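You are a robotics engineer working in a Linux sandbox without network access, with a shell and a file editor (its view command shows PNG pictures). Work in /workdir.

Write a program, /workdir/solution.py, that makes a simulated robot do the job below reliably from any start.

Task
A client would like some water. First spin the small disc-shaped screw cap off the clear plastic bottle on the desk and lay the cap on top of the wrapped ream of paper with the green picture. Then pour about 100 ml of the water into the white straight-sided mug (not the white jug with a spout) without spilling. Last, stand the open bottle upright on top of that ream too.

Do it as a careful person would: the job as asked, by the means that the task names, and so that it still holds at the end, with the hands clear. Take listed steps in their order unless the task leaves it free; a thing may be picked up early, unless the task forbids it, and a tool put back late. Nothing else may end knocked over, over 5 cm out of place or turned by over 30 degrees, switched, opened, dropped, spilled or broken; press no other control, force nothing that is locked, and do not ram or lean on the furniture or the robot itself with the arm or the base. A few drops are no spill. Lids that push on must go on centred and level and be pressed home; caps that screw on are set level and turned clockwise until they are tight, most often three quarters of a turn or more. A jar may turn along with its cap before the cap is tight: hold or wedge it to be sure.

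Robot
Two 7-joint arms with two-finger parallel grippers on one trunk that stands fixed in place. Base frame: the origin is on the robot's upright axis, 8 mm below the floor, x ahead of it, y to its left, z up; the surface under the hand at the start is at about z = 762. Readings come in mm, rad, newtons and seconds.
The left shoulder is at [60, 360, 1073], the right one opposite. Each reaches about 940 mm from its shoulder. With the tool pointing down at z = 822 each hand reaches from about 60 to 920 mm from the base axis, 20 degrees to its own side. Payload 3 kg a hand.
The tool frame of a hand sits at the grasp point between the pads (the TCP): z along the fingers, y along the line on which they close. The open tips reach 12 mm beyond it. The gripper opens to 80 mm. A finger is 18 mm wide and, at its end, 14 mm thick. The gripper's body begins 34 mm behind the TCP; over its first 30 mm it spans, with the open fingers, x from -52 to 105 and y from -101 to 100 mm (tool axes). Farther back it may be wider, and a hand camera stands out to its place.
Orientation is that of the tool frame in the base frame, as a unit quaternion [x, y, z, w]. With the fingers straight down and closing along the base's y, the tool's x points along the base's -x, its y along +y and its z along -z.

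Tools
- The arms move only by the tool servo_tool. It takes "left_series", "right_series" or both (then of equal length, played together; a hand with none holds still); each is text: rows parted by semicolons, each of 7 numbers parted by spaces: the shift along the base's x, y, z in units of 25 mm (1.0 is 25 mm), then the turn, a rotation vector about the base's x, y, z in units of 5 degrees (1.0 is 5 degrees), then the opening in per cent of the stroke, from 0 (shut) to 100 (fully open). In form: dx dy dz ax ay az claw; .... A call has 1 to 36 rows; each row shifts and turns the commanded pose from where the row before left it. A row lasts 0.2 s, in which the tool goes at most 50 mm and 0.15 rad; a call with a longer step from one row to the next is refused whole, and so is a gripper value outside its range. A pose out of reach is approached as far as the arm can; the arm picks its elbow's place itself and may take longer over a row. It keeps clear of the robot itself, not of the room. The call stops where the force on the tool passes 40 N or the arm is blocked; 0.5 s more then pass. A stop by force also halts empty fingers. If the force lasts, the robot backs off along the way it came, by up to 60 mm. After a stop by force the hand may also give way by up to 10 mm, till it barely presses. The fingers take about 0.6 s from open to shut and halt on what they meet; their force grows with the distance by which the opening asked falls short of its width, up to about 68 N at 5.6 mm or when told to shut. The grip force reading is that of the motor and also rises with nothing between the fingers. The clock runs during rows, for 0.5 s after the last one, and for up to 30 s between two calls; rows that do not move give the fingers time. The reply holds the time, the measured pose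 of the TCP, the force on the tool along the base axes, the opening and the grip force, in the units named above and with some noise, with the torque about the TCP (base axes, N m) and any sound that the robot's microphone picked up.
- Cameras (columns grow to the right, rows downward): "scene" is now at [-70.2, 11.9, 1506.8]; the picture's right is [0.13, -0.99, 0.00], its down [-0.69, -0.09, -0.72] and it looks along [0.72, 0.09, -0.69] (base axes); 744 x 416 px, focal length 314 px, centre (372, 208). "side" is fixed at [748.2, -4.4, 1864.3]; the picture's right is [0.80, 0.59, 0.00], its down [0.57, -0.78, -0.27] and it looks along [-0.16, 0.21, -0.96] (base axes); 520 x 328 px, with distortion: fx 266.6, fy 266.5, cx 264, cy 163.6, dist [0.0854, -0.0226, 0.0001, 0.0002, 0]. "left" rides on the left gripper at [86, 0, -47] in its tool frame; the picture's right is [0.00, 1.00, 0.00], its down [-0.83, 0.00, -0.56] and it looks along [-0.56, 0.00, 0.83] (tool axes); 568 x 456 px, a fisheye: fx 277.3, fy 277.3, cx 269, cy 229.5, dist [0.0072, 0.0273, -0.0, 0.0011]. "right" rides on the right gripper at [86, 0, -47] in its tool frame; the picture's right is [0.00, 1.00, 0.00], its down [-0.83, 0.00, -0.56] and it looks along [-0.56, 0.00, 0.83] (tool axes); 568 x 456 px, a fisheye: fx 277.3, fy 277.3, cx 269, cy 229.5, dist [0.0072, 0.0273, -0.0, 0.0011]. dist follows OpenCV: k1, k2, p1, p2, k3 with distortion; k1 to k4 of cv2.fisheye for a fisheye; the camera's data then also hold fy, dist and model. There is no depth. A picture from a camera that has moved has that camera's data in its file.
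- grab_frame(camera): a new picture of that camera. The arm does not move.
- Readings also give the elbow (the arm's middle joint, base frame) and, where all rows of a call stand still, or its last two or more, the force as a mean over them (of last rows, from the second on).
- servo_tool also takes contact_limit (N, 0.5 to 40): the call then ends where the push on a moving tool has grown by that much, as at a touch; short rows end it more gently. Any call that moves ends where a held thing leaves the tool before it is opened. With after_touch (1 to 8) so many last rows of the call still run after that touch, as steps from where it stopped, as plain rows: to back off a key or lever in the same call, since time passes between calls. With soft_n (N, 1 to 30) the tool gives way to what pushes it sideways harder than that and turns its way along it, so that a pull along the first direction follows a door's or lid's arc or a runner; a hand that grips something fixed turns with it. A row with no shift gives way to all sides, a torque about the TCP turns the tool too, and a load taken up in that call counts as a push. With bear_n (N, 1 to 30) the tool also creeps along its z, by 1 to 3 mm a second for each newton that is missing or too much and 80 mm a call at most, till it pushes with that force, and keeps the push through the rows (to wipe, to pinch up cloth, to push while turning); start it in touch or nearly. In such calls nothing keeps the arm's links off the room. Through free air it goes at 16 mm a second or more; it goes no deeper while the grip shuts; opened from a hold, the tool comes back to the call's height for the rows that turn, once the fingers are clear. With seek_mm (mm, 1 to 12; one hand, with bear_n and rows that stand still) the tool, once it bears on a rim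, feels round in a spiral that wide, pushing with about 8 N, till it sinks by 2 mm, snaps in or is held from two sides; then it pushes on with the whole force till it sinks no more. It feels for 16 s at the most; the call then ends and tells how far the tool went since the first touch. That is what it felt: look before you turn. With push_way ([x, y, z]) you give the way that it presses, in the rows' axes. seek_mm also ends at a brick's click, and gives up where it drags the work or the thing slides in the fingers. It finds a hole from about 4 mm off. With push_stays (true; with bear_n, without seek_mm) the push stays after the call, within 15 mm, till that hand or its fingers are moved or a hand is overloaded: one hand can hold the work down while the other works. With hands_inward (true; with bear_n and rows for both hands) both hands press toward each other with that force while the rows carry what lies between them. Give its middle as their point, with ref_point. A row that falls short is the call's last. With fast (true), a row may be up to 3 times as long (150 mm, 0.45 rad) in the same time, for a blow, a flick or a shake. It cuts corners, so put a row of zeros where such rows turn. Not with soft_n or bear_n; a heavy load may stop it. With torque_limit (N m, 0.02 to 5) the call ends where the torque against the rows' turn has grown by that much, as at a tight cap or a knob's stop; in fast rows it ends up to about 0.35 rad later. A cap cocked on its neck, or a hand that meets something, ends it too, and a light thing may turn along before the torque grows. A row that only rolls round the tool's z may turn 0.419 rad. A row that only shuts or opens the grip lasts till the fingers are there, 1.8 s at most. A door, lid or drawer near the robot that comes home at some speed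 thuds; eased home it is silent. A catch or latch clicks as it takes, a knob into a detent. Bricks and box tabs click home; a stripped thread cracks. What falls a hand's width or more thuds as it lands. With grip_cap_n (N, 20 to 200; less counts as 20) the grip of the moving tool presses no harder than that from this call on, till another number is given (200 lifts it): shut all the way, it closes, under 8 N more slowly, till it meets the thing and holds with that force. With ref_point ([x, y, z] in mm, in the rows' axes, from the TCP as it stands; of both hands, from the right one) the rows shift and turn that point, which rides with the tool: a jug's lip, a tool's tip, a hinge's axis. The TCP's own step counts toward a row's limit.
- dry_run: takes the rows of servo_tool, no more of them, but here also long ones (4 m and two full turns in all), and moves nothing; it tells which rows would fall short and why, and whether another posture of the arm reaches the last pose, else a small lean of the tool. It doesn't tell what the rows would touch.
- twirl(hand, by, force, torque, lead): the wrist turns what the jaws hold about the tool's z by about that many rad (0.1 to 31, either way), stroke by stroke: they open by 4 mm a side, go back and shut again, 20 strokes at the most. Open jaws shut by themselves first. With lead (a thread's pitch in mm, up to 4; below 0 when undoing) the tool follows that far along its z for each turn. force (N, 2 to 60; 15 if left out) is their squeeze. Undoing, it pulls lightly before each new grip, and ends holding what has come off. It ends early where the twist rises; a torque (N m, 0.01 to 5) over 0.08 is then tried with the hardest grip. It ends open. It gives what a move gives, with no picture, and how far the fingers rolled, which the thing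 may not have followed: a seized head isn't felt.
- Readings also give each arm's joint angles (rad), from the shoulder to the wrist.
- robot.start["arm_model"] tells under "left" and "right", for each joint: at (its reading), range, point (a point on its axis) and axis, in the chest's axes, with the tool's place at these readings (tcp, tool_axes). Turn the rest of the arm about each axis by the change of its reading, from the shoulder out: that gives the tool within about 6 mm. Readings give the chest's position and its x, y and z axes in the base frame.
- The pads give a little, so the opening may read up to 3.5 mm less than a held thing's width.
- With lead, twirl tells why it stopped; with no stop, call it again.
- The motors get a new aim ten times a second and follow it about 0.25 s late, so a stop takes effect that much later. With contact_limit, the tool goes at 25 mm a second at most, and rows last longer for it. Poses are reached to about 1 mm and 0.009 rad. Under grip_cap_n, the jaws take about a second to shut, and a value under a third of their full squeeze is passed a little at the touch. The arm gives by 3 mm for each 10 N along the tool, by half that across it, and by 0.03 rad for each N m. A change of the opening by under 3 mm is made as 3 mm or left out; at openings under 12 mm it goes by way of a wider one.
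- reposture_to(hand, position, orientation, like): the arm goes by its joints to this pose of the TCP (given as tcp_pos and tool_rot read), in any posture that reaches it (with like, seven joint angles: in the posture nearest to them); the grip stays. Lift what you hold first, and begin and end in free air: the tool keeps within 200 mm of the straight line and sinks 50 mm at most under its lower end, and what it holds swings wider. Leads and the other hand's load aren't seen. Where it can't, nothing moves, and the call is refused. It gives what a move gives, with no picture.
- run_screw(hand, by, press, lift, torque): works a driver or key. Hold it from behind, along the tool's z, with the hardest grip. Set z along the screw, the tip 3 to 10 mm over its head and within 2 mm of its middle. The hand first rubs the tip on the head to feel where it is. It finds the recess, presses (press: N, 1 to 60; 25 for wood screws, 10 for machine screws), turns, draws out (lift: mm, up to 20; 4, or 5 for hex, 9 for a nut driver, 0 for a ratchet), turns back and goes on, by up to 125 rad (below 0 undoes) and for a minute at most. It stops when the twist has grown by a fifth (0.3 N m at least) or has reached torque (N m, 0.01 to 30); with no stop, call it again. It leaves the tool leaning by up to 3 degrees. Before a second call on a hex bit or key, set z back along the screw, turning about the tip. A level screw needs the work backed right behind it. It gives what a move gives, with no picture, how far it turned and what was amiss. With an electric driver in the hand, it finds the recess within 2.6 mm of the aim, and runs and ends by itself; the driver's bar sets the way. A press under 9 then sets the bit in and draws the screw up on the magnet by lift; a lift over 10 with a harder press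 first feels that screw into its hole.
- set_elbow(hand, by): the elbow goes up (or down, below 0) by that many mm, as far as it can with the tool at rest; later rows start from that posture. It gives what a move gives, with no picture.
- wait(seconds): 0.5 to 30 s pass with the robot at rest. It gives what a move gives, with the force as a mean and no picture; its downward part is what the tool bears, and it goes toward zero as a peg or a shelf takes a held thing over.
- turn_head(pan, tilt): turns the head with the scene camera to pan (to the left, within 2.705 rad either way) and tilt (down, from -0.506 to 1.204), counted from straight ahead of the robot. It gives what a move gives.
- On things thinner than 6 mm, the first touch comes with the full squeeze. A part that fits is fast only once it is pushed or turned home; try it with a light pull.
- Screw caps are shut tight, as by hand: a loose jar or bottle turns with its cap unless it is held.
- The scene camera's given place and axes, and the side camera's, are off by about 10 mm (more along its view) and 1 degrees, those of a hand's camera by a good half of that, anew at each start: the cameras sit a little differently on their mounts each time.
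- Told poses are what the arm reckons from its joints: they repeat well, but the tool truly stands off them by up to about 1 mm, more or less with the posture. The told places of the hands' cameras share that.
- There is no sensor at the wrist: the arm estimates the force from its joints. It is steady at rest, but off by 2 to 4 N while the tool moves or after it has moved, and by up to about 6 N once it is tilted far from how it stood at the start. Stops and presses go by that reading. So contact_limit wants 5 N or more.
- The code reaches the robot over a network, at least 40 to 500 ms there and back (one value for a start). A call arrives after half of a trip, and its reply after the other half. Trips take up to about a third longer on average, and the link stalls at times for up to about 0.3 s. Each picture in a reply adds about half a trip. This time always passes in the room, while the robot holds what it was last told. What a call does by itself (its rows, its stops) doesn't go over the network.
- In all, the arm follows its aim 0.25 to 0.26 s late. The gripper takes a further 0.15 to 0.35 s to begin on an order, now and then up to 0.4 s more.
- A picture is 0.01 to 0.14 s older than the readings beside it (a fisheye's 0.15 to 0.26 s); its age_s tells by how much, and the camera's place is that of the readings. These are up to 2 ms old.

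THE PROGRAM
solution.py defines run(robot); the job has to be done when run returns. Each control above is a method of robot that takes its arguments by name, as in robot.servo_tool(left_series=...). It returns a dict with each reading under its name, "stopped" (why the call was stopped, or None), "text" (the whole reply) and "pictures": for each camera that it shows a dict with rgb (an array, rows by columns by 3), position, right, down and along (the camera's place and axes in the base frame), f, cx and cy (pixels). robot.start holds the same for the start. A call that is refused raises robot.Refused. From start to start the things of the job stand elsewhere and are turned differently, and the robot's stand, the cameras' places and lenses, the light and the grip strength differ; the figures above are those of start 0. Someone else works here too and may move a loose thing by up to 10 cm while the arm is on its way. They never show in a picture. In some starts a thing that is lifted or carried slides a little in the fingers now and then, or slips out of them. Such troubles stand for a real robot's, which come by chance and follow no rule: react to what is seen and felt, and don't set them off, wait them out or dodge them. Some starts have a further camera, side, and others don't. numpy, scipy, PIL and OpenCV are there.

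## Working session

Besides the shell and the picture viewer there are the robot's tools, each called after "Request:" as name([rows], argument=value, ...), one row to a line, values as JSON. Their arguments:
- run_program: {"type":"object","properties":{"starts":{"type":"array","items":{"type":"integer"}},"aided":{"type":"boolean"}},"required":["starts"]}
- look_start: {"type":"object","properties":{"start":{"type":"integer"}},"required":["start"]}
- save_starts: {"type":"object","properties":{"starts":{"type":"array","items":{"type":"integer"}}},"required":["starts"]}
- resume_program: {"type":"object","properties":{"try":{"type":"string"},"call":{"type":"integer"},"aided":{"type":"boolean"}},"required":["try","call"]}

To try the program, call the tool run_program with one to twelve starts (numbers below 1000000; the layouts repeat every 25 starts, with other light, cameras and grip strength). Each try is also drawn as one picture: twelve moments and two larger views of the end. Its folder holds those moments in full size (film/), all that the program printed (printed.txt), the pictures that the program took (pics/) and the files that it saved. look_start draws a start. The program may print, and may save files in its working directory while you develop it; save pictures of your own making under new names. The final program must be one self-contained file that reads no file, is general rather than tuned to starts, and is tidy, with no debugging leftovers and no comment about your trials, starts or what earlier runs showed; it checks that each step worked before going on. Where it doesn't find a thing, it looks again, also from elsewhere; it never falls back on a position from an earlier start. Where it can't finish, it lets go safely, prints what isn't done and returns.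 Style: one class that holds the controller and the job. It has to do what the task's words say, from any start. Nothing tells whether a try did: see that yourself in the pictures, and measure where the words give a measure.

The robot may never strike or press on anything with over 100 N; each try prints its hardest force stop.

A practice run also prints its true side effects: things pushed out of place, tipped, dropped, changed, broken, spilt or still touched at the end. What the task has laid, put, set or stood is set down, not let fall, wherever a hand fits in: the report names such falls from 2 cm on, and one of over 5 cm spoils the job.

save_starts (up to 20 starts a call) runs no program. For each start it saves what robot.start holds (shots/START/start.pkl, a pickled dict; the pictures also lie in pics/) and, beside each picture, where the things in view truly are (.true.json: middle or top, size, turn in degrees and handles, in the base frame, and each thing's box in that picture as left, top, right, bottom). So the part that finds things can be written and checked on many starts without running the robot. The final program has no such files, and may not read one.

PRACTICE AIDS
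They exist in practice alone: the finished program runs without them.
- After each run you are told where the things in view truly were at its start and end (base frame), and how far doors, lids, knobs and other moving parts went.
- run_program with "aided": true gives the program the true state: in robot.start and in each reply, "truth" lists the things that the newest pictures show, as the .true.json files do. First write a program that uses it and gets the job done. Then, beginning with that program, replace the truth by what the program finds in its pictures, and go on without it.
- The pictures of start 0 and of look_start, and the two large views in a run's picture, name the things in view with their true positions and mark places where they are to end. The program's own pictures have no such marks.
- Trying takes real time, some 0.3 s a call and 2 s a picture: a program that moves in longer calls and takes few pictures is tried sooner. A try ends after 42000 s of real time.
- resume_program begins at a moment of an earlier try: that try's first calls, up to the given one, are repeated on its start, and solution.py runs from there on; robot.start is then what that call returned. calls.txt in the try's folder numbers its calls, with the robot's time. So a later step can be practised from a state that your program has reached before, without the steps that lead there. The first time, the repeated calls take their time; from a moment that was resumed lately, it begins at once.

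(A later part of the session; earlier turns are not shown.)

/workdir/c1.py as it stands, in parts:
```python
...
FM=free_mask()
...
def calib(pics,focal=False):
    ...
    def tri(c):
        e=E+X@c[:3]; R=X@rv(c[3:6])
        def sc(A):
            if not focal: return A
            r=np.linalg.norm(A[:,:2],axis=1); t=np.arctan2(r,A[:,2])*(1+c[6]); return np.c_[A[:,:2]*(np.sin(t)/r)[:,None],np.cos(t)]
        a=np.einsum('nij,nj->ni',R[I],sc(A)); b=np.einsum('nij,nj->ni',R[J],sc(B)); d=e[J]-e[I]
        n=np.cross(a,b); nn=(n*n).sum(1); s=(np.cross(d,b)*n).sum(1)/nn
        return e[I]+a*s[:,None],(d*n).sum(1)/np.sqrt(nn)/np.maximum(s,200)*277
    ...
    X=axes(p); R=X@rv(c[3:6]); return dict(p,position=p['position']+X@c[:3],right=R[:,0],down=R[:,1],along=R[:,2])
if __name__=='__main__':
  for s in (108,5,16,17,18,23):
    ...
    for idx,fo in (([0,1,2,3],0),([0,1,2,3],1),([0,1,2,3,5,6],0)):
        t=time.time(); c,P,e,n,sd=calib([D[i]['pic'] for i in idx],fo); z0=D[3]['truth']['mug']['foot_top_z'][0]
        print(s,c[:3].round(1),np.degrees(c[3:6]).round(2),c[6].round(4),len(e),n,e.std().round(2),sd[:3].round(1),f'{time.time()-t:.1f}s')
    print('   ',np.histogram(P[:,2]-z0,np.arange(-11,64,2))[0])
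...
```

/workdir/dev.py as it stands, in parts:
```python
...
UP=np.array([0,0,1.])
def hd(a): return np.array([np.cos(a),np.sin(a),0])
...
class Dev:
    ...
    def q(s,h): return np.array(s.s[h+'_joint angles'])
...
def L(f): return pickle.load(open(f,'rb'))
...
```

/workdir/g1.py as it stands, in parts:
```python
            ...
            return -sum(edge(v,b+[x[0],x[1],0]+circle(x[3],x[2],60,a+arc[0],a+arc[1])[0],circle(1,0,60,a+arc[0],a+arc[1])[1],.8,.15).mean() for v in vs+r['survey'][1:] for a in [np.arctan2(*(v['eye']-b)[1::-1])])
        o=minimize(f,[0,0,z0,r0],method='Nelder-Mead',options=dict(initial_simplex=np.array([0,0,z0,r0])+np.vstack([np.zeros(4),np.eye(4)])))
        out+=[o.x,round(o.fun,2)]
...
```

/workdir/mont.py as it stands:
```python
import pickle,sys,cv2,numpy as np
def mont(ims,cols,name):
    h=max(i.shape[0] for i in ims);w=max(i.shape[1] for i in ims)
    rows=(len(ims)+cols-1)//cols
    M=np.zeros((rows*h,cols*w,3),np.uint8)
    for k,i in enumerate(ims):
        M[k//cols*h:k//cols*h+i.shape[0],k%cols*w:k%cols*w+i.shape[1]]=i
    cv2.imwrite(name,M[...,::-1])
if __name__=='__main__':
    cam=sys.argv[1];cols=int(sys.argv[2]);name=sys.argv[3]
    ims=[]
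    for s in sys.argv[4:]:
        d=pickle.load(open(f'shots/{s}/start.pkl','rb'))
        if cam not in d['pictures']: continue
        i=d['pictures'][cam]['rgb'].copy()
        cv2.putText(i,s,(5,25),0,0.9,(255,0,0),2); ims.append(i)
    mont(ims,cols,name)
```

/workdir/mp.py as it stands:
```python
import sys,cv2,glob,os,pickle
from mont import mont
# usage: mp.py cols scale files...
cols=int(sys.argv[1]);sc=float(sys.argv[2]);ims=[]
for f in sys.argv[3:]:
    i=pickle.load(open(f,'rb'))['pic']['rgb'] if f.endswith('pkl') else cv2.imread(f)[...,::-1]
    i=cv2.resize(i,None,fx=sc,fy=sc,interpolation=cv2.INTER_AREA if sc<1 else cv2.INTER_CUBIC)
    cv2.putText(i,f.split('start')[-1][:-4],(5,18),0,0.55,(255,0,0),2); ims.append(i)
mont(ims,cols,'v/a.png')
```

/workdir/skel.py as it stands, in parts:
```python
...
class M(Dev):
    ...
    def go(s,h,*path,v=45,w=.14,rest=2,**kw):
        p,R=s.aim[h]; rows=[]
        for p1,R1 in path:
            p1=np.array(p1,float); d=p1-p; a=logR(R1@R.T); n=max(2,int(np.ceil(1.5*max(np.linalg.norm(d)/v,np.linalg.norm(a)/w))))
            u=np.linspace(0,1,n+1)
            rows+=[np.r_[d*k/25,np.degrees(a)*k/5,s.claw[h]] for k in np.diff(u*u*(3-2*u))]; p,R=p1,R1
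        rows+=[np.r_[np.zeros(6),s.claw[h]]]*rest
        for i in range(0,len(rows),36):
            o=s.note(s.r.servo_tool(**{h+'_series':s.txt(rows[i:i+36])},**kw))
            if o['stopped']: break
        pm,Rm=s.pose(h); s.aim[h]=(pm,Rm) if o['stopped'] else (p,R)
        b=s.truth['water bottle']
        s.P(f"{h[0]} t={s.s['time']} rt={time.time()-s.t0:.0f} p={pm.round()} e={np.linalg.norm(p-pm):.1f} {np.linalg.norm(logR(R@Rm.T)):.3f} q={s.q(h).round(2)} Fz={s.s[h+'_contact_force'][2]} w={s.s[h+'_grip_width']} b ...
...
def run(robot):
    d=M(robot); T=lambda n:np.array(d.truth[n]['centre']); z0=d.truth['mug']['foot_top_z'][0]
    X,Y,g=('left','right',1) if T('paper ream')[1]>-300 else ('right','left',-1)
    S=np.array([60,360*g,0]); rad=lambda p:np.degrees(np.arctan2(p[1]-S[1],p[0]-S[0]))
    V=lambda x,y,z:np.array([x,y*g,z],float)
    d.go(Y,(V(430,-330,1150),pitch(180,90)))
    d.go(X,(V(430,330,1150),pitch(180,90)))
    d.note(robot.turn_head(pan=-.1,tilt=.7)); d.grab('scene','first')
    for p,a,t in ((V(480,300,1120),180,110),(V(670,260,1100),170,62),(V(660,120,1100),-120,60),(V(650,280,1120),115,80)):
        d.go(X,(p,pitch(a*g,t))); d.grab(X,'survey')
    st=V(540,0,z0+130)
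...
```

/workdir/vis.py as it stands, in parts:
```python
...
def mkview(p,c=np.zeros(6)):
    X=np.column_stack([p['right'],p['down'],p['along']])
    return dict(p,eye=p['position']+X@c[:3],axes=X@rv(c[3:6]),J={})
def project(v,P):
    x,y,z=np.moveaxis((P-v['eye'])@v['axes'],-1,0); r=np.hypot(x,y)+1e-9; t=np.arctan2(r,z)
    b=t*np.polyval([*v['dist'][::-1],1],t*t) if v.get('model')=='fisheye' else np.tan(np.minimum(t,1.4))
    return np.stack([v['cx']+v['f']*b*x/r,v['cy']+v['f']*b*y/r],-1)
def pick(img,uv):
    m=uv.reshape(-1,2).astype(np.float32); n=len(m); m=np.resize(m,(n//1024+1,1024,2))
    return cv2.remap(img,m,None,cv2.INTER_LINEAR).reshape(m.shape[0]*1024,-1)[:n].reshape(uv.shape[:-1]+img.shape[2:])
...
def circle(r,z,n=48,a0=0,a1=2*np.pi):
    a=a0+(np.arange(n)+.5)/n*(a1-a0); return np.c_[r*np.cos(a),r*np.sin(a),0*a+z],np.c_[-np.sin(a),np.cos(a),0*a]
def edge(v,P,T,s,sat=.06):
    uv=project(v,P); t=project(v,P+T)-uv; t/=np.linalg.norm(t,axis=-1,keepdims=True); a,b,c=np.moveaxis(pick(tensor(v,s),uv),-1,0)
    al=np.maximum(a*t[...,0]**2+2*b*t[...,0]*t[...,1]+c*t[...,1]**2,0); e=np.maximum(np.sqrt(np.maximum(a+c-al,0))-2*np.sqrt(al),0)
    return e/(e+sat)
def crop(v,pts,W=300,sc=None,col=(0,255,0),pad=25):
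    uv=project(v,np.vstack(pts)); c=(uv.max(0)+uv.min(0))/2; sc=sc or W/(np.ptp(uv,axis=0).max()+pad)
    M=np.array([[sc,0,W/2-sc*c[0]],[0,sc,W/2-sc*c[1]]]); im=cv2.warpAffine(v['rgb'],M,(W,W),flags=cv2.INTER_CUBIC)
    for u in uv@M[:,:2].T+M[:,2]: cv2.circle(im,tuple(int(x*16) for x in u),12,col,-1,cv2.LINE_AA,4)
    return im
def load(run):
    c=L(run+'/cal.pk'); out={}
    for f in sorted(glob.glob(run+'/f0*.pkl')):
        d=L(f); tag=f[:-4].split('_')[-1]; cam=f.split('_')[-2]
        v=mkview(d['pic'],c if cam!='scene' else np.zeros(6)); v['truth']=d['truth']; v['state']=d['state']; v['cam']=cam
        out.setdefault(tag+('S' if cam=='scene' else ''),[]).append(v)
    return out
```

```bash
cd /workdir && cat > c4.py <<'E'
from vis import *
from scipy.optimize import least_squares
from scipy.spatial.transform import Rotation
import sys
from c1 import FM
def feats(v,z=775,res=1.25):
    x,y=np.meshgrid(np.arange(350,1200,res),np.arange(-750,750,res),indexing='ij'); P=np.stack([x,y,np.full_like(x,z)],-1)
    uv=project(v,P).astype(np.float32)
    g=cv2.remap(cv2.cvtColor(v['rgb'],cv2.COLOR_RGB2GRAY),uv,None,cv2.INTER_CUBIC,borderMode=cv2.BORDER_REPLICATE)
    m=cv2.remap(FM,uv,None,cv2.INTER_NEAREST)
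    s=cv2.SIFT_create(1500,contrastThreshold=.02,enable_precise_upscale=True); k=s.detect(g,m)
    k=list({q.pt:cv2.KeyPoint(*q.pt,q.size,0,q.response,q.octave) for q in k if q.size<25}.values()); k,d=s.compute(g,k)
    pt=np.array([q.pt for q in k]); W=np.c_[350+pt[:,1]*res,-750+pt[:,0]*res,np.full(len(k),z)]
    r=(W-v['eye'])@v['axes']
    return W,r/np.linalg.norm(r,axis=1)[:,None],d
def calib(views,wob=1):
    F=[feats(p) for p in views]; M=[]
    for i,j in itertools.combinations(range(len(views)),2):
        near=(np.linalg.norm(F[i][0][:,None]-F[j][0][None],axis=2)<90).astype(np.uint8)
        for m in cv2.BFMatcher().knnMatch(F[i][2],F[j][2],2,near):
            if len(m)==2 and m[0].distance<min(250,.7*m[1].distance): M.append((i,j,F[i][1][m[0].queryIdx],F[j][1][m[0].trainIdx]))
    I,J,A,B=map(np.array,zip(*M)); E=np.array([p['eye'] for p in views]); X=np.array([p['axes'] for p in views])
    sg=np.array([[6,6,12,.012,.012,.012]]+[[.6*wob]*3+[.0015*wob]*3]*len(views))
    def tri(x):
        c=x.reshape(-1,6)*sg; c=c[0]+c[1:]
        e=E+np.einsum('nij,nj->ni',X,c[:,:3]); R=X@Rotation.from_rotvec(c[:,3:]).as_matrix()
        a=np.einsum('nij,nj->ni',R[I],A); b=np.einsum('nij,nj->ni',R[J],B); d=e[J]-e[I]
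        n=np.cross(a,b); nn=(n*n).sum(1); s=(np.cross(d,b)*n).sum(1)/nn
        return e[I]+a*s[:,None],(d*n).sum(1)/np.sqrt(nn)/np.maximum(s,200)*277
    x=np.zeros(sg.size)
    for f in (4,1.2,.5):
        def cost(x):
            e=tri(x)[1]; return np.r_[np.sign(e)*np.sqrt(np.log1p((e/f)**2)),x]
        x=least_squares(cost,x,max_nfev=30).x
    P,e=tri(x); ok=abs(e)<1
    return x.reshape(-1,6)*sg,P[ok],e[ok],len(e)
if __name__=='__main__':
  for run in sorted(glob.glob('runs/011_*')+glob.glob('runs/015_*')):
    D=[L(f) for f in sorted(glob.glob(run+'/f0*_survey.pkl')) if 'scene' not in f]
    t=time.time(); c,P,e,n=calib([mkview(d['pic']) for d in D]); z0=D[3]['truth']['mug']['foot_top_z'][0]; t=time.time()-t
    zs=np.arange(730,795,.25); k=lambda d:np.exp(-.5*(d/2.5)**2).sum(0); z=zs[(np.sqrt(k(P[:,2:]-zs))+np.sqrt(k(P[:,2:]-zs-52))).argmax()]
    pickle.dump(c[0],open(run+'/cal.pk','wb'))
    r=load(run); out=[]
    for tag in('bot2','capst'):
        v=r[tag][0]; b=np.array(v['truth']['lid']['centre']); b[2]=v['truth']['water bottle']['centre'][2]-99; a=np.arctan2(*(v['eye']-b)[1::-1])
        P1,T1=circle(15.6,201); P2,T2=circle(27.5,147,48,a-1.7,a+1.7)
        o=minimize(lambda x:-edge(v,b+x+np.r_[P1,P2],np.r_[T1,T2],1.2,.15).mean(),np.zeros(3),method='Nelder-Mead',options=dict(initial_simplex=np.vstack([np.zeros(3),np.eye(3)])))
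        out+=[o.x.round(1)]
    print(run[5:],c[0,:3].round(1),np.degrees(c[0,3:]),len(e),n,e.std().round(2),'dz',z-z0,*out,f'{t:.1f}s')
E
python3 c4.py
```

```text
011_start108 [1.5 5.8 0.7] [-0.11  0.29 -0.24] 225 367 0.39 dz -2.0 [-0.1  0.5  0.2] [ 4.8  0.7 -3.8] 2.1s
011_start16 [-1.3  2.8 -4.9] [-0.64  0.17  0.74] 225 346 0.43 dz -0.5 [ 0.4 -0.7 -1.5] [ 6.1  0.8 -7. ] 2.2s
011_start17 [0.5 1.  1.2] [0.39 0.18 0.09] 228 319 0.36 dz 1.25 [-0.   1.1  3.4] [ 6.3  1.9 -2.8] 1.8s
011_start18 [-5.6  4.9 -4.2] [0.23 0.42 0.63] 373 562 0.38 dz 1.0 [ 0.  -0.3  0.4] [ 4.3  0.2 -2.2] 1.7s
011_start23 [ 2.9 -3.4  4.2] [ 0.3  -0.18 -0.33] 364 563 0.37 dz 2.0 [ 1.2 -0.1  0.1] [ 6.1 -0.2 -2.9] 2.4s
011_start5 [ 0.6 -2.7 -2.7] [0.91 0.76 0.82] 255 329 0.35 dz -1.5 [-0.5  1.  -0.8] [ 5.3  1.9 -5.4] 2.0s
015_start108 [1.8 5.9 1.4] [-0.18  0.3  -0.14] 261 428 0.36 dz 0.5 [ 0.6  1.  -0.3] [ 5.   0.2 -4.1] 2.2s
015_start131 [1.6 1.6 5. ] [-0.46  0.2   0.31] 416 584 0.4 dz -1.0 [-1.7 -1.   1.7] [ 1.7 -1.4 -1.3] 1.6s
015_start24 [-4.8 -1.9  3.3] [0.17 0.   0.13] 375 534 0.37 dz 1.0 [ 0.3 -0.8 -0.4] [ 3.9  0.2 -2.9] 1.5s
015_start28 [ 2.7  2.4 -9.1] [-0.25  0.29  0.03] 484 687 0.35 dz 0.0 [-1.  -0.2  3.1] [ 2.7 -0.6 -1. ] 2.3s
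015_start31 [-0.9 -8.7 13.9] [-0.2  -0.58  0.77] 375 538 0.39 dz 0.75 [-1.3  0.5  2.6] [ 3.4  0.5 -0.9] 2.2s
015_start32 [ 3.1  2.2 -4. ] [-0.18 -0.24 -0.15] 322 444 0.37 dz 0.0 [-0.6  0.3  2.8] [ 3.2 -0.  -0.8] 1.7s
015_start36 [ -6.4   1.6 -12.1] [ 0.16  0.29 -0.52] 393 541 0.39 dz 3.0 [ 0.8 -1.4  1. ] [ 5.3 -0.5 -2.3] 2.0s
015_start39 [ 6.2 -0.9 -1.9] [0.2  0.25 0.06] 339 442 0.36 dz 0.0 [0.6 1.2 0.8] [ 5.   0.2 -2.4] 2.1s
015_start44 [ 0.8 -0.2  1.4] [-0.26  0.28  0.21] 301 406 0.41 dz 0.5 [ 0.4 -1.4  0.8] [ 5.  -0.2 -3.9] 2.1s
015_start46 [ 6.7  6.5 -5.3] [0.21 0.08 0.28] 414 570 0.39 dz -0.5 [ 0.   0.6 -0.4] [ 5.   0.1 -5.9] 2.3s
015_start58 [-4.4 -3.2 -2.9] [-0.01 -0.3  -0.04] 357 534 0.39 dz -0.25 [-0.1 -0.6  1.3] [ 4.3  0.5 -2.2] 2.3s
015_start83 [3.3 1.1 7.6] [0.08 0.15 0.13] 195 275 0.41 dz -0.5 [-0.7  1.1  0. ] [ 4.4  0.4 -4.9] 2.0s
```

```bash
cd /workdir && cat > g2.py <<'E'
from vis import *
def NM(f,x0,st=1): return minimize(f,x0,method='Nelder-Mead',options=dict(initial_simplex=x0+np.vstack([np.zeros(len(x0)),np.eye(len(x0))*st]),xatol=.05,fatol=1e-4))
for run in sorted(glob.glob('runs/011_*')+glob.glob('runs/015_*')):
    r=load(run); out=[]
    v=r['capst'][0]; b=np.array(v['truth']['lid']['centre']); b[2]=v['truth']['water bottle']['centre'][2]-99; a=np.arctan2(*(v['eye']-b)[1::-1])
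    P1,T1=circle(15.6,201); o=NM(lambda x:-edge(v,b+x+P1,T1,1.,.15).mean(),np.zeros(3))
    px=np.vstack([cv2.blur(v['rgb'],(3,3))[:400].reshape(-1,3) for v in r['survey']]).astype(float); px=px[px.max(1)<248]
    px=px[px.min(1)>np.percentile(px.min(1),97)]; w=np.median(px,0)
    def col(vs,P):
        c=np.log(np.vstack([pick(v['rgb'].astype(np.float32),project(v,P(v))) for v in vs])/w+.04); c=np.c_[c[:,0]-c[:,1],c[:,2]-c[:,1],c[:,1]]; return np.median(c,0)
    T=r['bot1'][0]['truth']; b=np.array(T['water bottle']['centre'])-UP*99
    def lab(v): a=np.arctan2(*(v['eye']-b)[1::-1]); return b+circle(30,138,20,a-1,a+1)[0]
    rm=np.array(T['paper ream']['centre'])+UP*26
    print(run[5:].ljust(13),o.x.round(1),w,'label',col(r['survey'][:1],lab),col(r['bot1'],lab),'ream',col(r['survey'][:1],lambda v:rm+circle(95,0)[0]),'desk',col(r['survey'][:1],lambda v:rm+circle(210,-52)[0]))
E
python3 g2.py; python3 mp.py 4 0.6 runs/015_start{108,131,24,36,44,58}/f001* runs/015_start{108,131,24,36,44,58}/f*scene_down*
```

```text
011_start108  [0.3 0.8 0.1] [232. 227. 207.] label [-0.02  0.53 -0.94] [ 0.01  0.46 -1.14] ream [-0.02  0.03  0.14] desk [ 0.27 -0.67 -0.33]
011_start16   [ 1.8  0.4 -2.7] [222. 211. 201.] label [ 0.08  0.47 -1.03] [ 0.09  0.5  -1.05] ream [-0.   -0.01  0.03] desk [ 0.33 -0.74 -0.37]
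011_start17   [2.3 2.1 0.7] [224. 228. 218.] label [ 0.01  0.51 -1.32] [-0.01  0.54 -1.01] ream [ 0.01 -0.02 -0.05] desk [ 0.42 -0.85 -0.59]
011_start18   [-0.2 -0.2  1.4] [218. 221. 204.] label [-0.01  0.53 -1.12] [ 0.01  0.55 -1.13] ream [ 0.   -0.04  0.02] desk [ 0.22 -0.19 -0.46]
011_start23   [1. 0. 1.] [238. 221. 213.] label [ 0.07  0.35 -0.83] [ 0.1   0.47 -0.97] ream [ 0.02 -0.01  0.02] desk [ 0.16 -0.51 -0.57]
011_start5    [ 2.1  2.1 -2.8] [221. 233. 227.] label [ 0.08  0.45 -1.29] [ 0.02  0.54 -1.19] ream [ 0.03 -0.04 -0.05] desk [ 0.24 -1.07 -0.49]
015_start108  [0.5 0.2 0.1] [228. 223. 201.] label [-0.01  0.55 -0.89] [ 0.02  0.47 -1.21] ream [-0.02  0.08  0.17] desk [ 0.26 -0.65 -0.26]
015_start131  [-3.  -1.   2.8] [243. 230. 222.] label [ 0.05  0.58 -1.03] [ 0.08  0.59 -1.16] ream [-0.04  0.    0.12] desk [ 0.27 -0.74 -0.26]
015_start24   [-1.1  0.   0.9] [235. 227. 206.] label [ 0.06  0.63 -0.95] [ 0.08  0.61 -1.14] ream [-0.01 -0.05  0.06] desk [ 0.19 -0.26 -0.38]
015_start28   [-2.  -0.4  3.1] [239. 242. 218.] label [ 0.08  0.37 -0.86] [ 0.1   0.54 -1.11] ream [ 0.   -0.07  0.03] desk [ 0.25 -0.94 -0.4 ]
015_start31   [-1.7  0.4  2.3] [244. 224. 215.] label [ 0.07  0.65 -1.18] [ 0.08  0.65 -1.16] ream [-0.01  0.02  0.08] desk [ 0.26 -0.7  -0.29]
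015_start32   [-1.4 -0.2  3. ] [235. 210. 197.] label [ 0.11  0.51 -1.16] [ 0.12  0.46 -1.06] ream [-0.06 -0.04  0.18] desk [ 0.24 -0.98 -0.48]
015_start36   [-1.3 -0.3  3.4] [230. 231. 227.] label [ 0.06  0.24 -0.66] [ 0.04  0.28 -0.81] ream [ 0.   -0.03  0.05] desk [ 0.19 -0.51 -0.41]
015_start39   [ 0.3 -0.1  1.4] [234. 234. 203.] label [ 0.04  0.37 -1.06] [ 0.06  0.43 -1.01] ream [-0.   -0.01  0.04] desk [ 0.25 -1.01 -0.45]
015_start44   [ 0.8 -0.2 -0.2] [226. 235. 229.] label [ 0.03  0.48 -0.86] [ 0.05  0.48 -1.02] ream [0.04 0.02 0.12] desk [ 0.28 -0.47 -0.31]
015_start46   [ 1.2  0.3 -2.5] [237. 221. 227.] label [-0.    0.45 -0.91] [ 0.    0.49 -0.98] ream [-0.01 -0.02  0.03] desk [ 0.3  -0.73 -0.35]
015_start58   [-0.4  0.3  1.5] [238. 236. 234.] label [-0.02  0.48 -1.  ] [-0.02  0.49 -1.14] ream [-0.01  0.01  0.11] desk [ 0.19 -0.59 -0.4 ]
015_start83   [ 0.2  0.4 -1.4] [241. 229. 211.] label [ 0.14  0.62 -1.05] [ 0.15  0.57 -1.18] ream [-0.04  0.01  0.13] desk [ 0.24 -0.64 -0.32]
```

View /workdir/v/a.png

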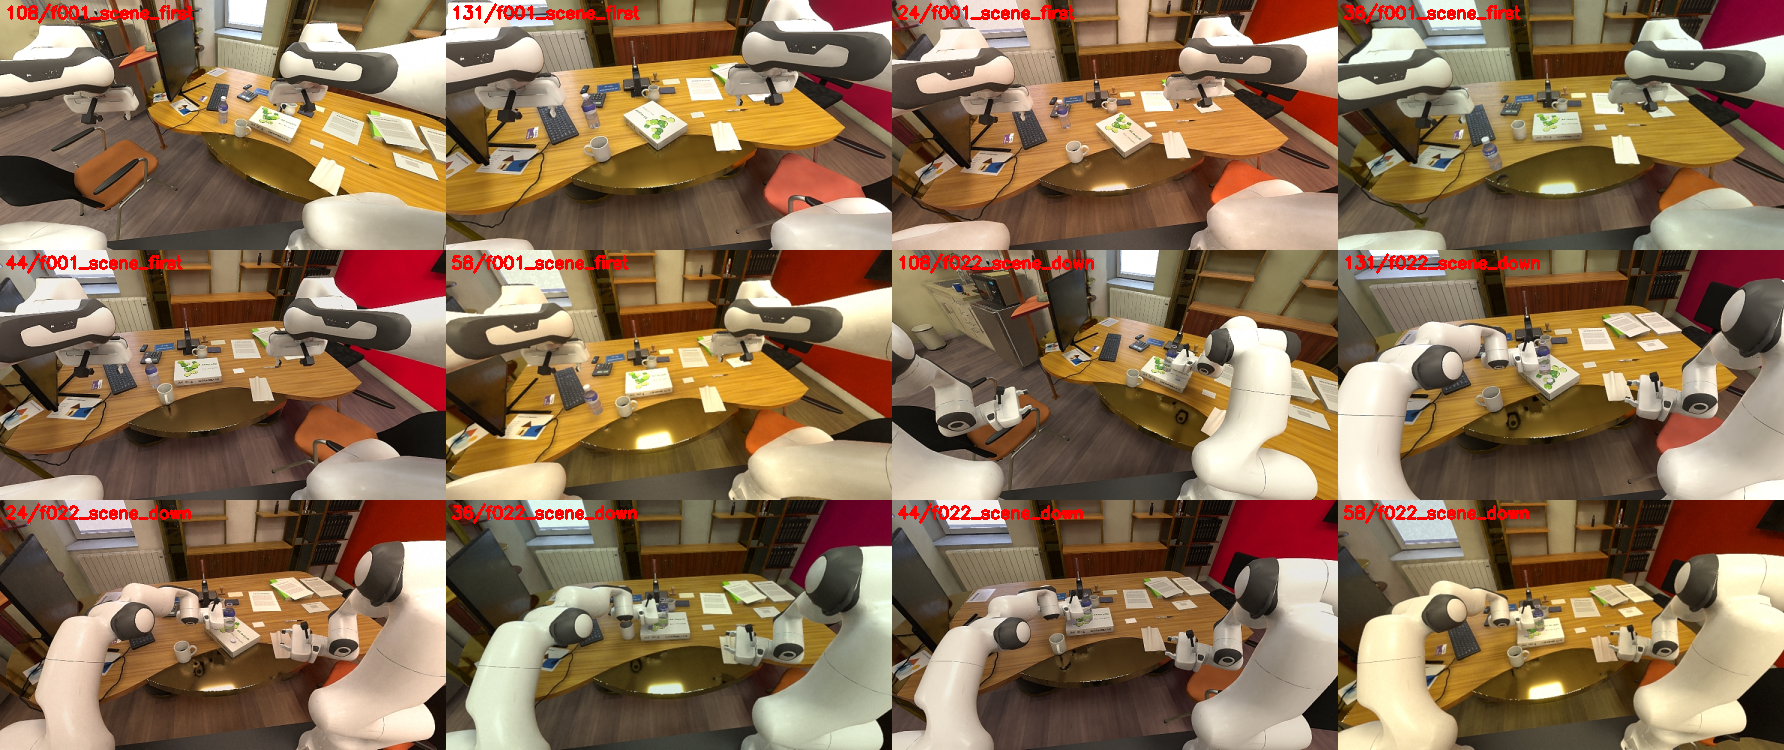

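```bash
cd /workdir && cat > per.py <<'E'
from vis import *
def ramp(x,a,b): return np.clip((x-a)/(b-a),0,1)
def whiteof(pics):
    px=np.vstack([cv2.blur(p['rgb'],(3,3))[:400].reshape(-1,3) for p in pics]); px=px[px.max(1)<248]
    return np.median(px[px.min(1)>=np.percentile(px.min(1),97)],0)
def layers(v,white,held=None):
    r,g,b=np.moveaxis(np.log(cv2.GaussianBlur(v['rgb'],(0,0),.8)/white+.04),-1,0); red,blue=r-g,b-g
    seen=np.ones(g.shape)
    if v.get('model')=='fisheye':
        seen=cv2.circle(np.zeros(g.shape),(269,229),318,1,-1); seen[405:]=seen[290:,30:190]=seen[290:,355:530]=0
        if held=='cap': seen[280:,110:440]=0
        if held=='bottle': seen[225:,165:375]=0
    grey=ramp(np.hypot(red,.6*blue),.25,.12)
    v['seen']=seen.astype(np.float32)
    for k,x in dict(violet=ramp(blue,.12,.35)*ramp(abs(red-.05),.3,.18),green=ramp(red,-.02,-.1)*ramp(blue,-.15,-.35)*ramp(g,-1.3,-.9),grey=grey,white=grey*ramp(g,-.7,-.3),dark=ramp(g,-.9,-1.4)).items(): v[k]=(x*seen).astype(np.float32)
    return v
def share(views,k,P,prior=.3):
    uv=[project(v,P) for v in views]
    return sum(pick(v[k],u).mean(-1) for v,u in zip(views,uv))/(prior+sum(pick(v['seen'],u).mean(-1) for v,u in zip(views,uv)))
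def edges(views,P,T,s,prior=.3,sat=.06):
    w=[pick(v['seen'],project(v,P)) for v in views]
    return sum((edge(v,P,T,s,sat)*x).mean(-1) for v,x in zip(views,w))/(prior+sum(x.mean(-1) for x in w))
def plane(z,step,c=(700,0),r=(400,750)):
    x,y=np.meshgrid(np.arange(-r[0],r[0],step)+c[0],np.arange(-r[1],r[1],step)+c[1],indexing='ij'); return np.stack([x,y,0*x+z],-1).astype(float)
def find_ream(views,z0):
    G=plane(z0+52,4); P=G[:,:,None]
    green=share(views,'green',P,.1); e=np.minimum(1,share(views,'white',P,.1)+cv2.dilate(green,np.ones((3,3))))-.5*share(views,'seen',P,.1)
    x,y=np.mgrid[-220:221:4,-220:221:4]; best=[]
    for a in np.radians(np.arange(0,180,3)):
        out=np.maximum(abs(x*np.cos(a)+y*np.sin(a))-150,abs(y*np.cos(a)-x*np.sin(a))-106); k=ramp(out,2,-2); n=k.sum()
        s=2*cv2.filter2D(e,-1,(2*k-(out<30))/n,borderType=0)*ramp(cv2.filter2D(green,-1,k/n,borderType=0),0,.04)
        i=np.unravel_index(s.argmax(),s.shape); best.append((s[i],G[i],a,s))
    b=max(best,key=lambda x:x[0]); S=np.max([x[3] for x in best],0); far=np.linalg.norm(G-b[1],axis=-1)>200
    return b[:3]+(S[far].max(),)
def find_bottle(views,z0):
    G=plane(z0,5).reshape(-1,3); P=np.r_[circle(29,140,12)[0],circle(29,125,12)[0]]
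    s=share(views,'violet',G[:,None]+P,1)-share(views,'violet',G[:,None]+circle(55,135,16)[0],1)
    i=s.argmax(); return s[i],G[i],s[np.linalg.norm(G-G[i],axis=1)>60].max()
def find_mug(views,z0):
    G=plane(z0,3).reshape(-1,3); G=G[share(views,'grey',G[:,None]+circle(22,95,4)[0],.1)>.4]; P,T=circle(38.5,95.5,32)
    e=edges(views,G[:,None]+P,T,1.3,1); d=share(views,'dark',G[:,None]+circle(25,32,12)[0],.1); w=share(views,'white',G[:,None]+circle(36,95,12)[0],.1)
    s=e*ramp(w,0,.4)
    i=s.argmax(); j=np.where(np.linalg.norm(G-G[i],axis=1)>60,s,0).argmax(); return s[i],G[i],np.array([d[i],w[i],s[j],d[j],w[j]]),G[j]
def ld(run):
    r=load(run); w=whiteof(r['survey'])
    for k,vs in r.items():
        for v in vs: layers(v,whiteof([v]) if k[-1]=='S' else w,'cap' if k in('ream','capoff','capoff2') else 'bottle' if k in('mug1','mug2','ream2','down') else None)
    return r
def rim(T): return np.array(T['mug']['centre'])-19*hd(np.radians(T['mug']['yaw']))
RUNS=sorted(glob.glob('runs/011_*')+glob.glob('runs/015_*'))
if __name__=='__main__':
  for run in RUNS:
    r=ld(run); T=r['bot1'][0]['truth']; z0=T['mug']['foot_top_z'][0]; t=time.time()
    s,p,a,s2=find_ream(r['survey'],z0); o=f"ream {s:.2f}/{s2:.2f} {(p-T['paper ream']['centre'])[:2]} {(np.degrees(a)-T['paper ream']['yaw']+90)%180-90:.0f}"
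    s,p,s2=find_bottle(r['survey'],z0); o+=f" bot {s:.2f}/{s2:.2f} {(p-T['water bottle']['centre'])[:2]}"
    s,p,x,p2=find_mug(r['survey'],z0); o+=f" mug {s:.2f} {(p-rim(T))[:2].round()} {x} {p2[:2]}"
    print(run[5:].ljust(13),o,f'{time.time()-t:.1f}s')
E
python3 per.py
```

```text
011_start108  ream 1.28/0.04 [-5.  4.] 1 bot 0.41/0.09 [-3. -2.] mug 0.63 [ 0. -1.] [0.42 0.75 0.26 0.   0.64] [ 879. -609.] 5.6s
011_start16   ream 1.25/0.47 [-7.  4.] 0 bot 0.30/0.13 [ 2. -4.] mug 0.61 [1. 1.] [0.44 0.81 0.21 0.1  0.44] [660. 552.] 3.5s
011_start17   ream 1.32/0.30 [-1.  3.] 2 bot 0.34/0.08 [-2.  3.] mug 0.60 [4. 2.] [0.27 0.59 0.22 0.21 0.43] [621. 564.] 3.7s
011_start18   ream 1.30/0.48 [-4.  7.] -1 bot 0.40/0.09 [0. 3.] mug 0.58 [1. 6.] [0.38 0.82 0.23 0.   0.41] [1017. -183.] 4.4s
011_start23   ream 1.17/0.26 [1. 5.] 1 bot 0.35/0.12 [-1.  2.] mug 0.59 [3. 0.] [0.42 0.87 0.25 0.   0.61] [ 906. -225.] 3.8s
011_start5    ream 1.31/0.57 [-5.  2.] 1 bot 0.33/0.10 [ 1. -2.] mug 0.55 [2. 2.] [0.3  0.44 0.27 0.   0.42] [1095. -675.] 3.6s
015_start108  ream 1.29/0.03 [-1.  4.] 1 bot 0.45/0.09 [-3. -2.] mug 0.63 [ 0. -1.] [0.47 0.83 0.27 0.   0.45] [ 873. -624.] 5.2s
015_start131  ream 1.34/0.40 [-4.  2.] 0 bot 0.41/0.08 [-2. -2.] mug 0.61 [ 2. -0.] [0.63 0.66 0.21 0.11 0.46] [588. 534.] 3.6s
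015_start24   ream 1.32/0.59 [0. 5.] 0 bot 0.43/0.09 [0. 1.] mug 0.56 [3. 0.] [0.45 0.87 0.25 0.   0.51] [978. -81.] 3.8s
015_start28   ream 1.29/0.64 [-1.  3.] -2 bot 0.35/0.08 [-1. -1.] mug 0.63 [ 3. -1.] [0.6  0.75 0.3  0.01 0.42] [960. -87.] 3.8s
015_start31   ream 1.29/0.34 [0. 2.] 0 bot 0.41/0.11 [-2.  3.] mug 0.61 [ 2. -0.] [0.6  0.77 0.22 0.   0.51] [ 981. -570.] 3.5s
015_start32   ream 1.29/0.11 [0. 0.] 1 bot 0.32/0.07 [ 1. -1.] mug 0.59 [-2.  2.] [0.7  0.8  0.29 0.   0.55] [1098. -699.] 3.6s
015_start36   ream 1.29/0.63 [2. 1.] 0 bot 0.30/0.09 [ 0. -2.] mug 0.57 [4. 2.] [0.37 0.75 0.24 0.   0.49] [ 972. -129.] 3.6s
015_start39   ream 1.29/0.15 [-6.  4.] -2 bot 0.31/0.08 [1. 2.] mug 0.61 [3. 1.] [0.55 0.65 0.24 0.   0.48] [1098. -696.] 3.6s
015_start44   ream 1.24/0.10 [-5.  3.] -1 bot 0.33/0.07 [1. 1.] mug 0.61 [2. 0.] [0.57 0.71 0.24 0.   0.57] [1098. -711.] 3.6s
015_start46   ream 1.35/0.56 [-4.  6.] 0 bot 0.22/0.08 [-3. -2.] mug 0.57 [-0.  1.] [0.43 0.94 0.25 0.   0.58] [ 999. -150.] 3.4s
015_start58   ream 1.32/0.64 [0. 1.] 1 bot 0.32/0.05 [ 1. -1.] mug 0.58 [1. 2.] [0.45 0.67 0.28 0.   0.54] [1083. -684.] 3.7s
015_start83   ream 1.30/0.03 [-3.  3.] -2 bot 0.35/0.09 [-1.  2.] mug 0.61 [2. 0.] [0.66 0.66 0.24 0.01 0.64] [ 801. -633.] 4.2s
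```

```bash
cd /workdir && cat > p2.py <<'E'
from per import *
for run in RUNS[6:]:
    r=ld(run); T=r['bot1'][0]['truth']; z0=T['mug']['foot_top_z'][0]; o=''
    for k in('firstS','ream','caplaid','ream2','downS'):
        s,p,a,s2=find_ream(r[k],z0); o+=f" {k} {s:.2f}/{s2:.2f} {(p-T['paper ream']['centre'])[:2].astype(int)} {(np.degrees(a)-T['paper ream']['yaw']+90)%180-90:.0f}"
    s,p,s2=find_bottle(r['bot1']*3,z0); o+=f" bot {s:.2f}/{s2:.2f} {(p-T['water bottle']['centre'])[:2]}"
    for k in('mug1','mug2'):
        s,p,x,p2=find_mug(r[k]*3,z0); o+=f" {k} {s:.2f}/{x[2]:.2f} {(p-rim(T))[:2].round()}"
    print(run[14:].ljust(3),o)
E
python3 p2.py;  python3 mp.py 6 0.55 runs/015_start{108,131,24,36,44,58}/f*mug1* runs/015_start{108,131,24,36,44,58}/f*mug2* runs/015_start{108,131,24,36,44,58}/f*t_ream2*
```

```text
108  firstS 1.03/0.30 [27  0] -2 ream 0.93/0.06 [-5  4] 1 caplaid 0.19/0.02 [-1  4] -2 ream2 0.74/0.02 [3 0] 1 downS 0.73/0.15 [67 16] 85 bot 0.34/0.14 [2. 3.] mug1 0.51/0.29 [ 0. -1.] mug2 0.46/0.26 [ 0. -1.]
131  firstS 1.10/0.09 [40 10] 0 ream 0.92/0.07 [-4  2] 0 caplaid 0.62/0.12 [0 2] 0 ream2 0.91/0.09 [ 0 -2] 0 downS 1.00/0.07 [ 12 -14] -3 bot 0.36/0.10 [-2. -2.] mug1 0.48/0.21 [-4. -0.] mug2 0.48/0.28 [ 2. -0.]
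24   firstS 1.22/0.15 [ 20 -11] 0 ream 0.86/0.04 [-4  1] 0 caplaid 0.27/0.02 [0 1] 0 ream2 0.86/0.61 [0 1] 0 downS 0.62/0.38 [ 296 -351] 60 bot 0.37/0.10 [0. 1.] mug1 0.45/0.27 [-3.  0.] mug2 0.46/0.18 [-0.  0.]
28   firstS 1.19/0.28 [-21  23] 1 ream 1.05/0.16 [-5  3] 1 caplaid 0.81/0.08 [-1 -1] 1 ream2 0.91/0.58 [ 3 -1] 1 downS 0.91/0.65 [-37  23] 4 bot 0.34/0.15 [-1. -1.] mug1 0.48/0.26 [ 3. -4.] mug2 0.52/0.35 [ 3. -1.]
31   firstS 1.17/0.00 [12  6] 0 ream 0.78/0.04 [0 2] 0 caplaid 0.45/0.09 [0 2] 0 ream2 0.59/0.05 [0 2] 0 downS 0.83/0.05 [ -4 -10] -3 bot 0.38/0.09 [-2.  3.] mug1 0.56/0.31 [-4. -0.] mug2 0.47/0.24 [ 2. -0.]
32   firstS 1.09/0.04 [8 8] 1 ream 0.70/0.03 [-32  24] 1 caplaid 0.74/0.17 [0 4] 1 ream2 0.33/0.03 [0 0] 1 downS 0.80/0.09 [4 8] 1 bot 0.26/0.10 [1. 4.] mug1 0.50/0.20 [-2. -1.] mug2 0.49/0.14 [ 1. -1.]
36   firstS 1.12/0.21 [10  5] 0 ream 0.87/0.10 [-10   1] 0 caplaid 0.64/0.09 [-2  1] 0 ream2 0.62/0.49 [ 234 -371] 63 downS 0.62/0.44 [ 198 -423] 51 bot 0.27/0.18 [ 5. -2.] mug1 0.52/0.27 [ 4. -1.] mug2 0.50/0.26 [4. 2.]
39   firstS 1.05/0.17 [26 -4] -2 ream 0.87/0.09 [-10   0] -2 caplaid 0.61/0.11 [-2  0] 1 ream2 0.71/0.02 [2 0] -2 downS 0.78/0.29 [10 -4] 1 bot 0.27/0.15 [6. 2.] mug1 0.47/0.32 [-3. -2.] mug2 0.50/0.20 [0. 1.]
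44   firstS 1.15/0.13 [-21  23] -1 ream 1.08/0.08 [-5 -1] -1 caplaid 0.61/0.15 [-1 -1] -1 ream2 0.35/0.00 [-1 -1] -1 downS 0.27/0.13 [-17  23] -1 bot 0.30/0.09 [1. 1.] mug1 0.48/0.33 [-1. -3.] mug2 0.44/0.18 [-1. -3.]
46   firstS 1.21/0.04 [-4 34] 0 ream 0.82/0.06 [-12   6] 0 caplaid 0.63/0.11 [-4  2] 0 ream2 0.90/0.17 [0 2] 0 downS 0.58/0.41 [ 168 -370] 48 bot 0.25/0.12 [ 2. -2.] mug1 0.51/0.33 [-0. -2.] mug2 0.46/0.23 [-0.  1.]
58   firstS 1.17/0.39 [ 8 13] 1 ream 0.84/0.11 [-12   1] 1 caplaid 0.66/0.13 [-4  1] 1 ream2 0.61/0.60 [ 0 -3] -2 downS 0.17/0.04 [8 9] -2 bot 0.31/0.11 [ 1. -1.] mug1 0.56/0.39 [-2. -4.] mug2 0.48/0.20 [ 1. -1.]
83   firstS 1.20/0.02 [41 -1] -2 ream 0.89/0.04 [-7  7] 1 caplaid 0.06/0.00 [-3 -1] -2 ream2 0.75/0.01 [5 3] 1 downS 0.70/0.08 [89 11] 85 bot 0.31/0.18 [-1.  2.] mug1 0.50/0.23 [-1.  3.] mug2 0.47/0.30 [2. 0.]
```

View /workdir/v/a.png

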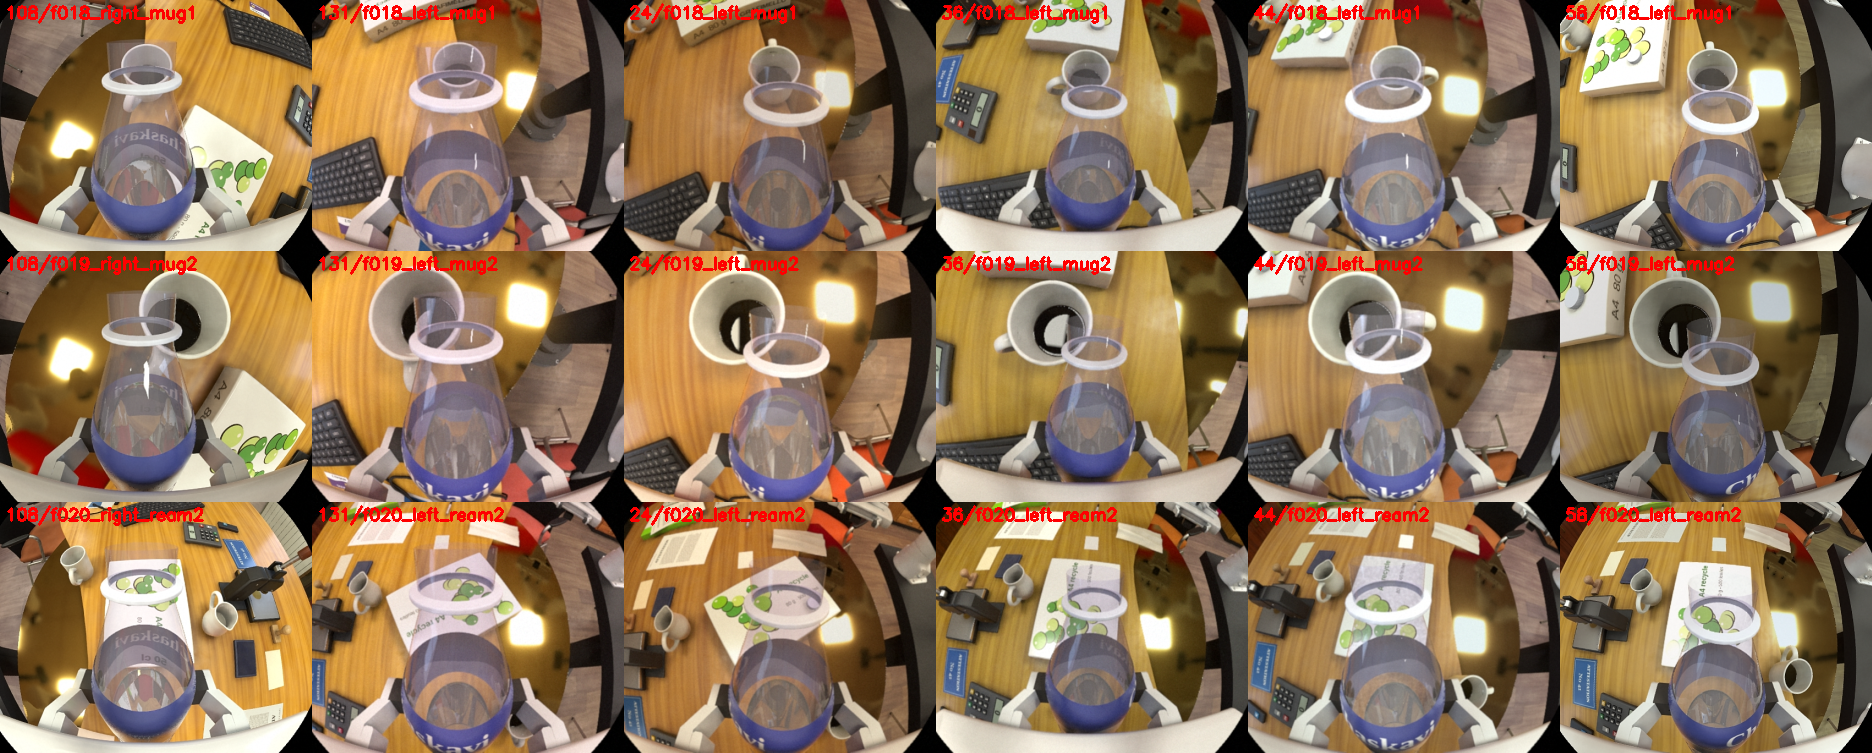

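```bash
cd /workdir && cat > g3.py <<'E'
from per import *
from mont import mont
ims=[]
for run in ('runs/015_start58','runs/015_start24','runs/015_start46'):
    r=ld(run)
    for k in('capoff2','side1','side2','inhand'):
        v=r[k][0]; b=np.array(v['truth']['water bottle']['centre'])-UP*99
        ims.append(crop(v,[b+circle(16.5,185,24)[0],b+circle(27.5,147,30)[0],b+circle(13.5,198,20)[0]],440))
mont(ims,4,'v/a.png')
E
python3 g3.py
```

```text
(no output)
```

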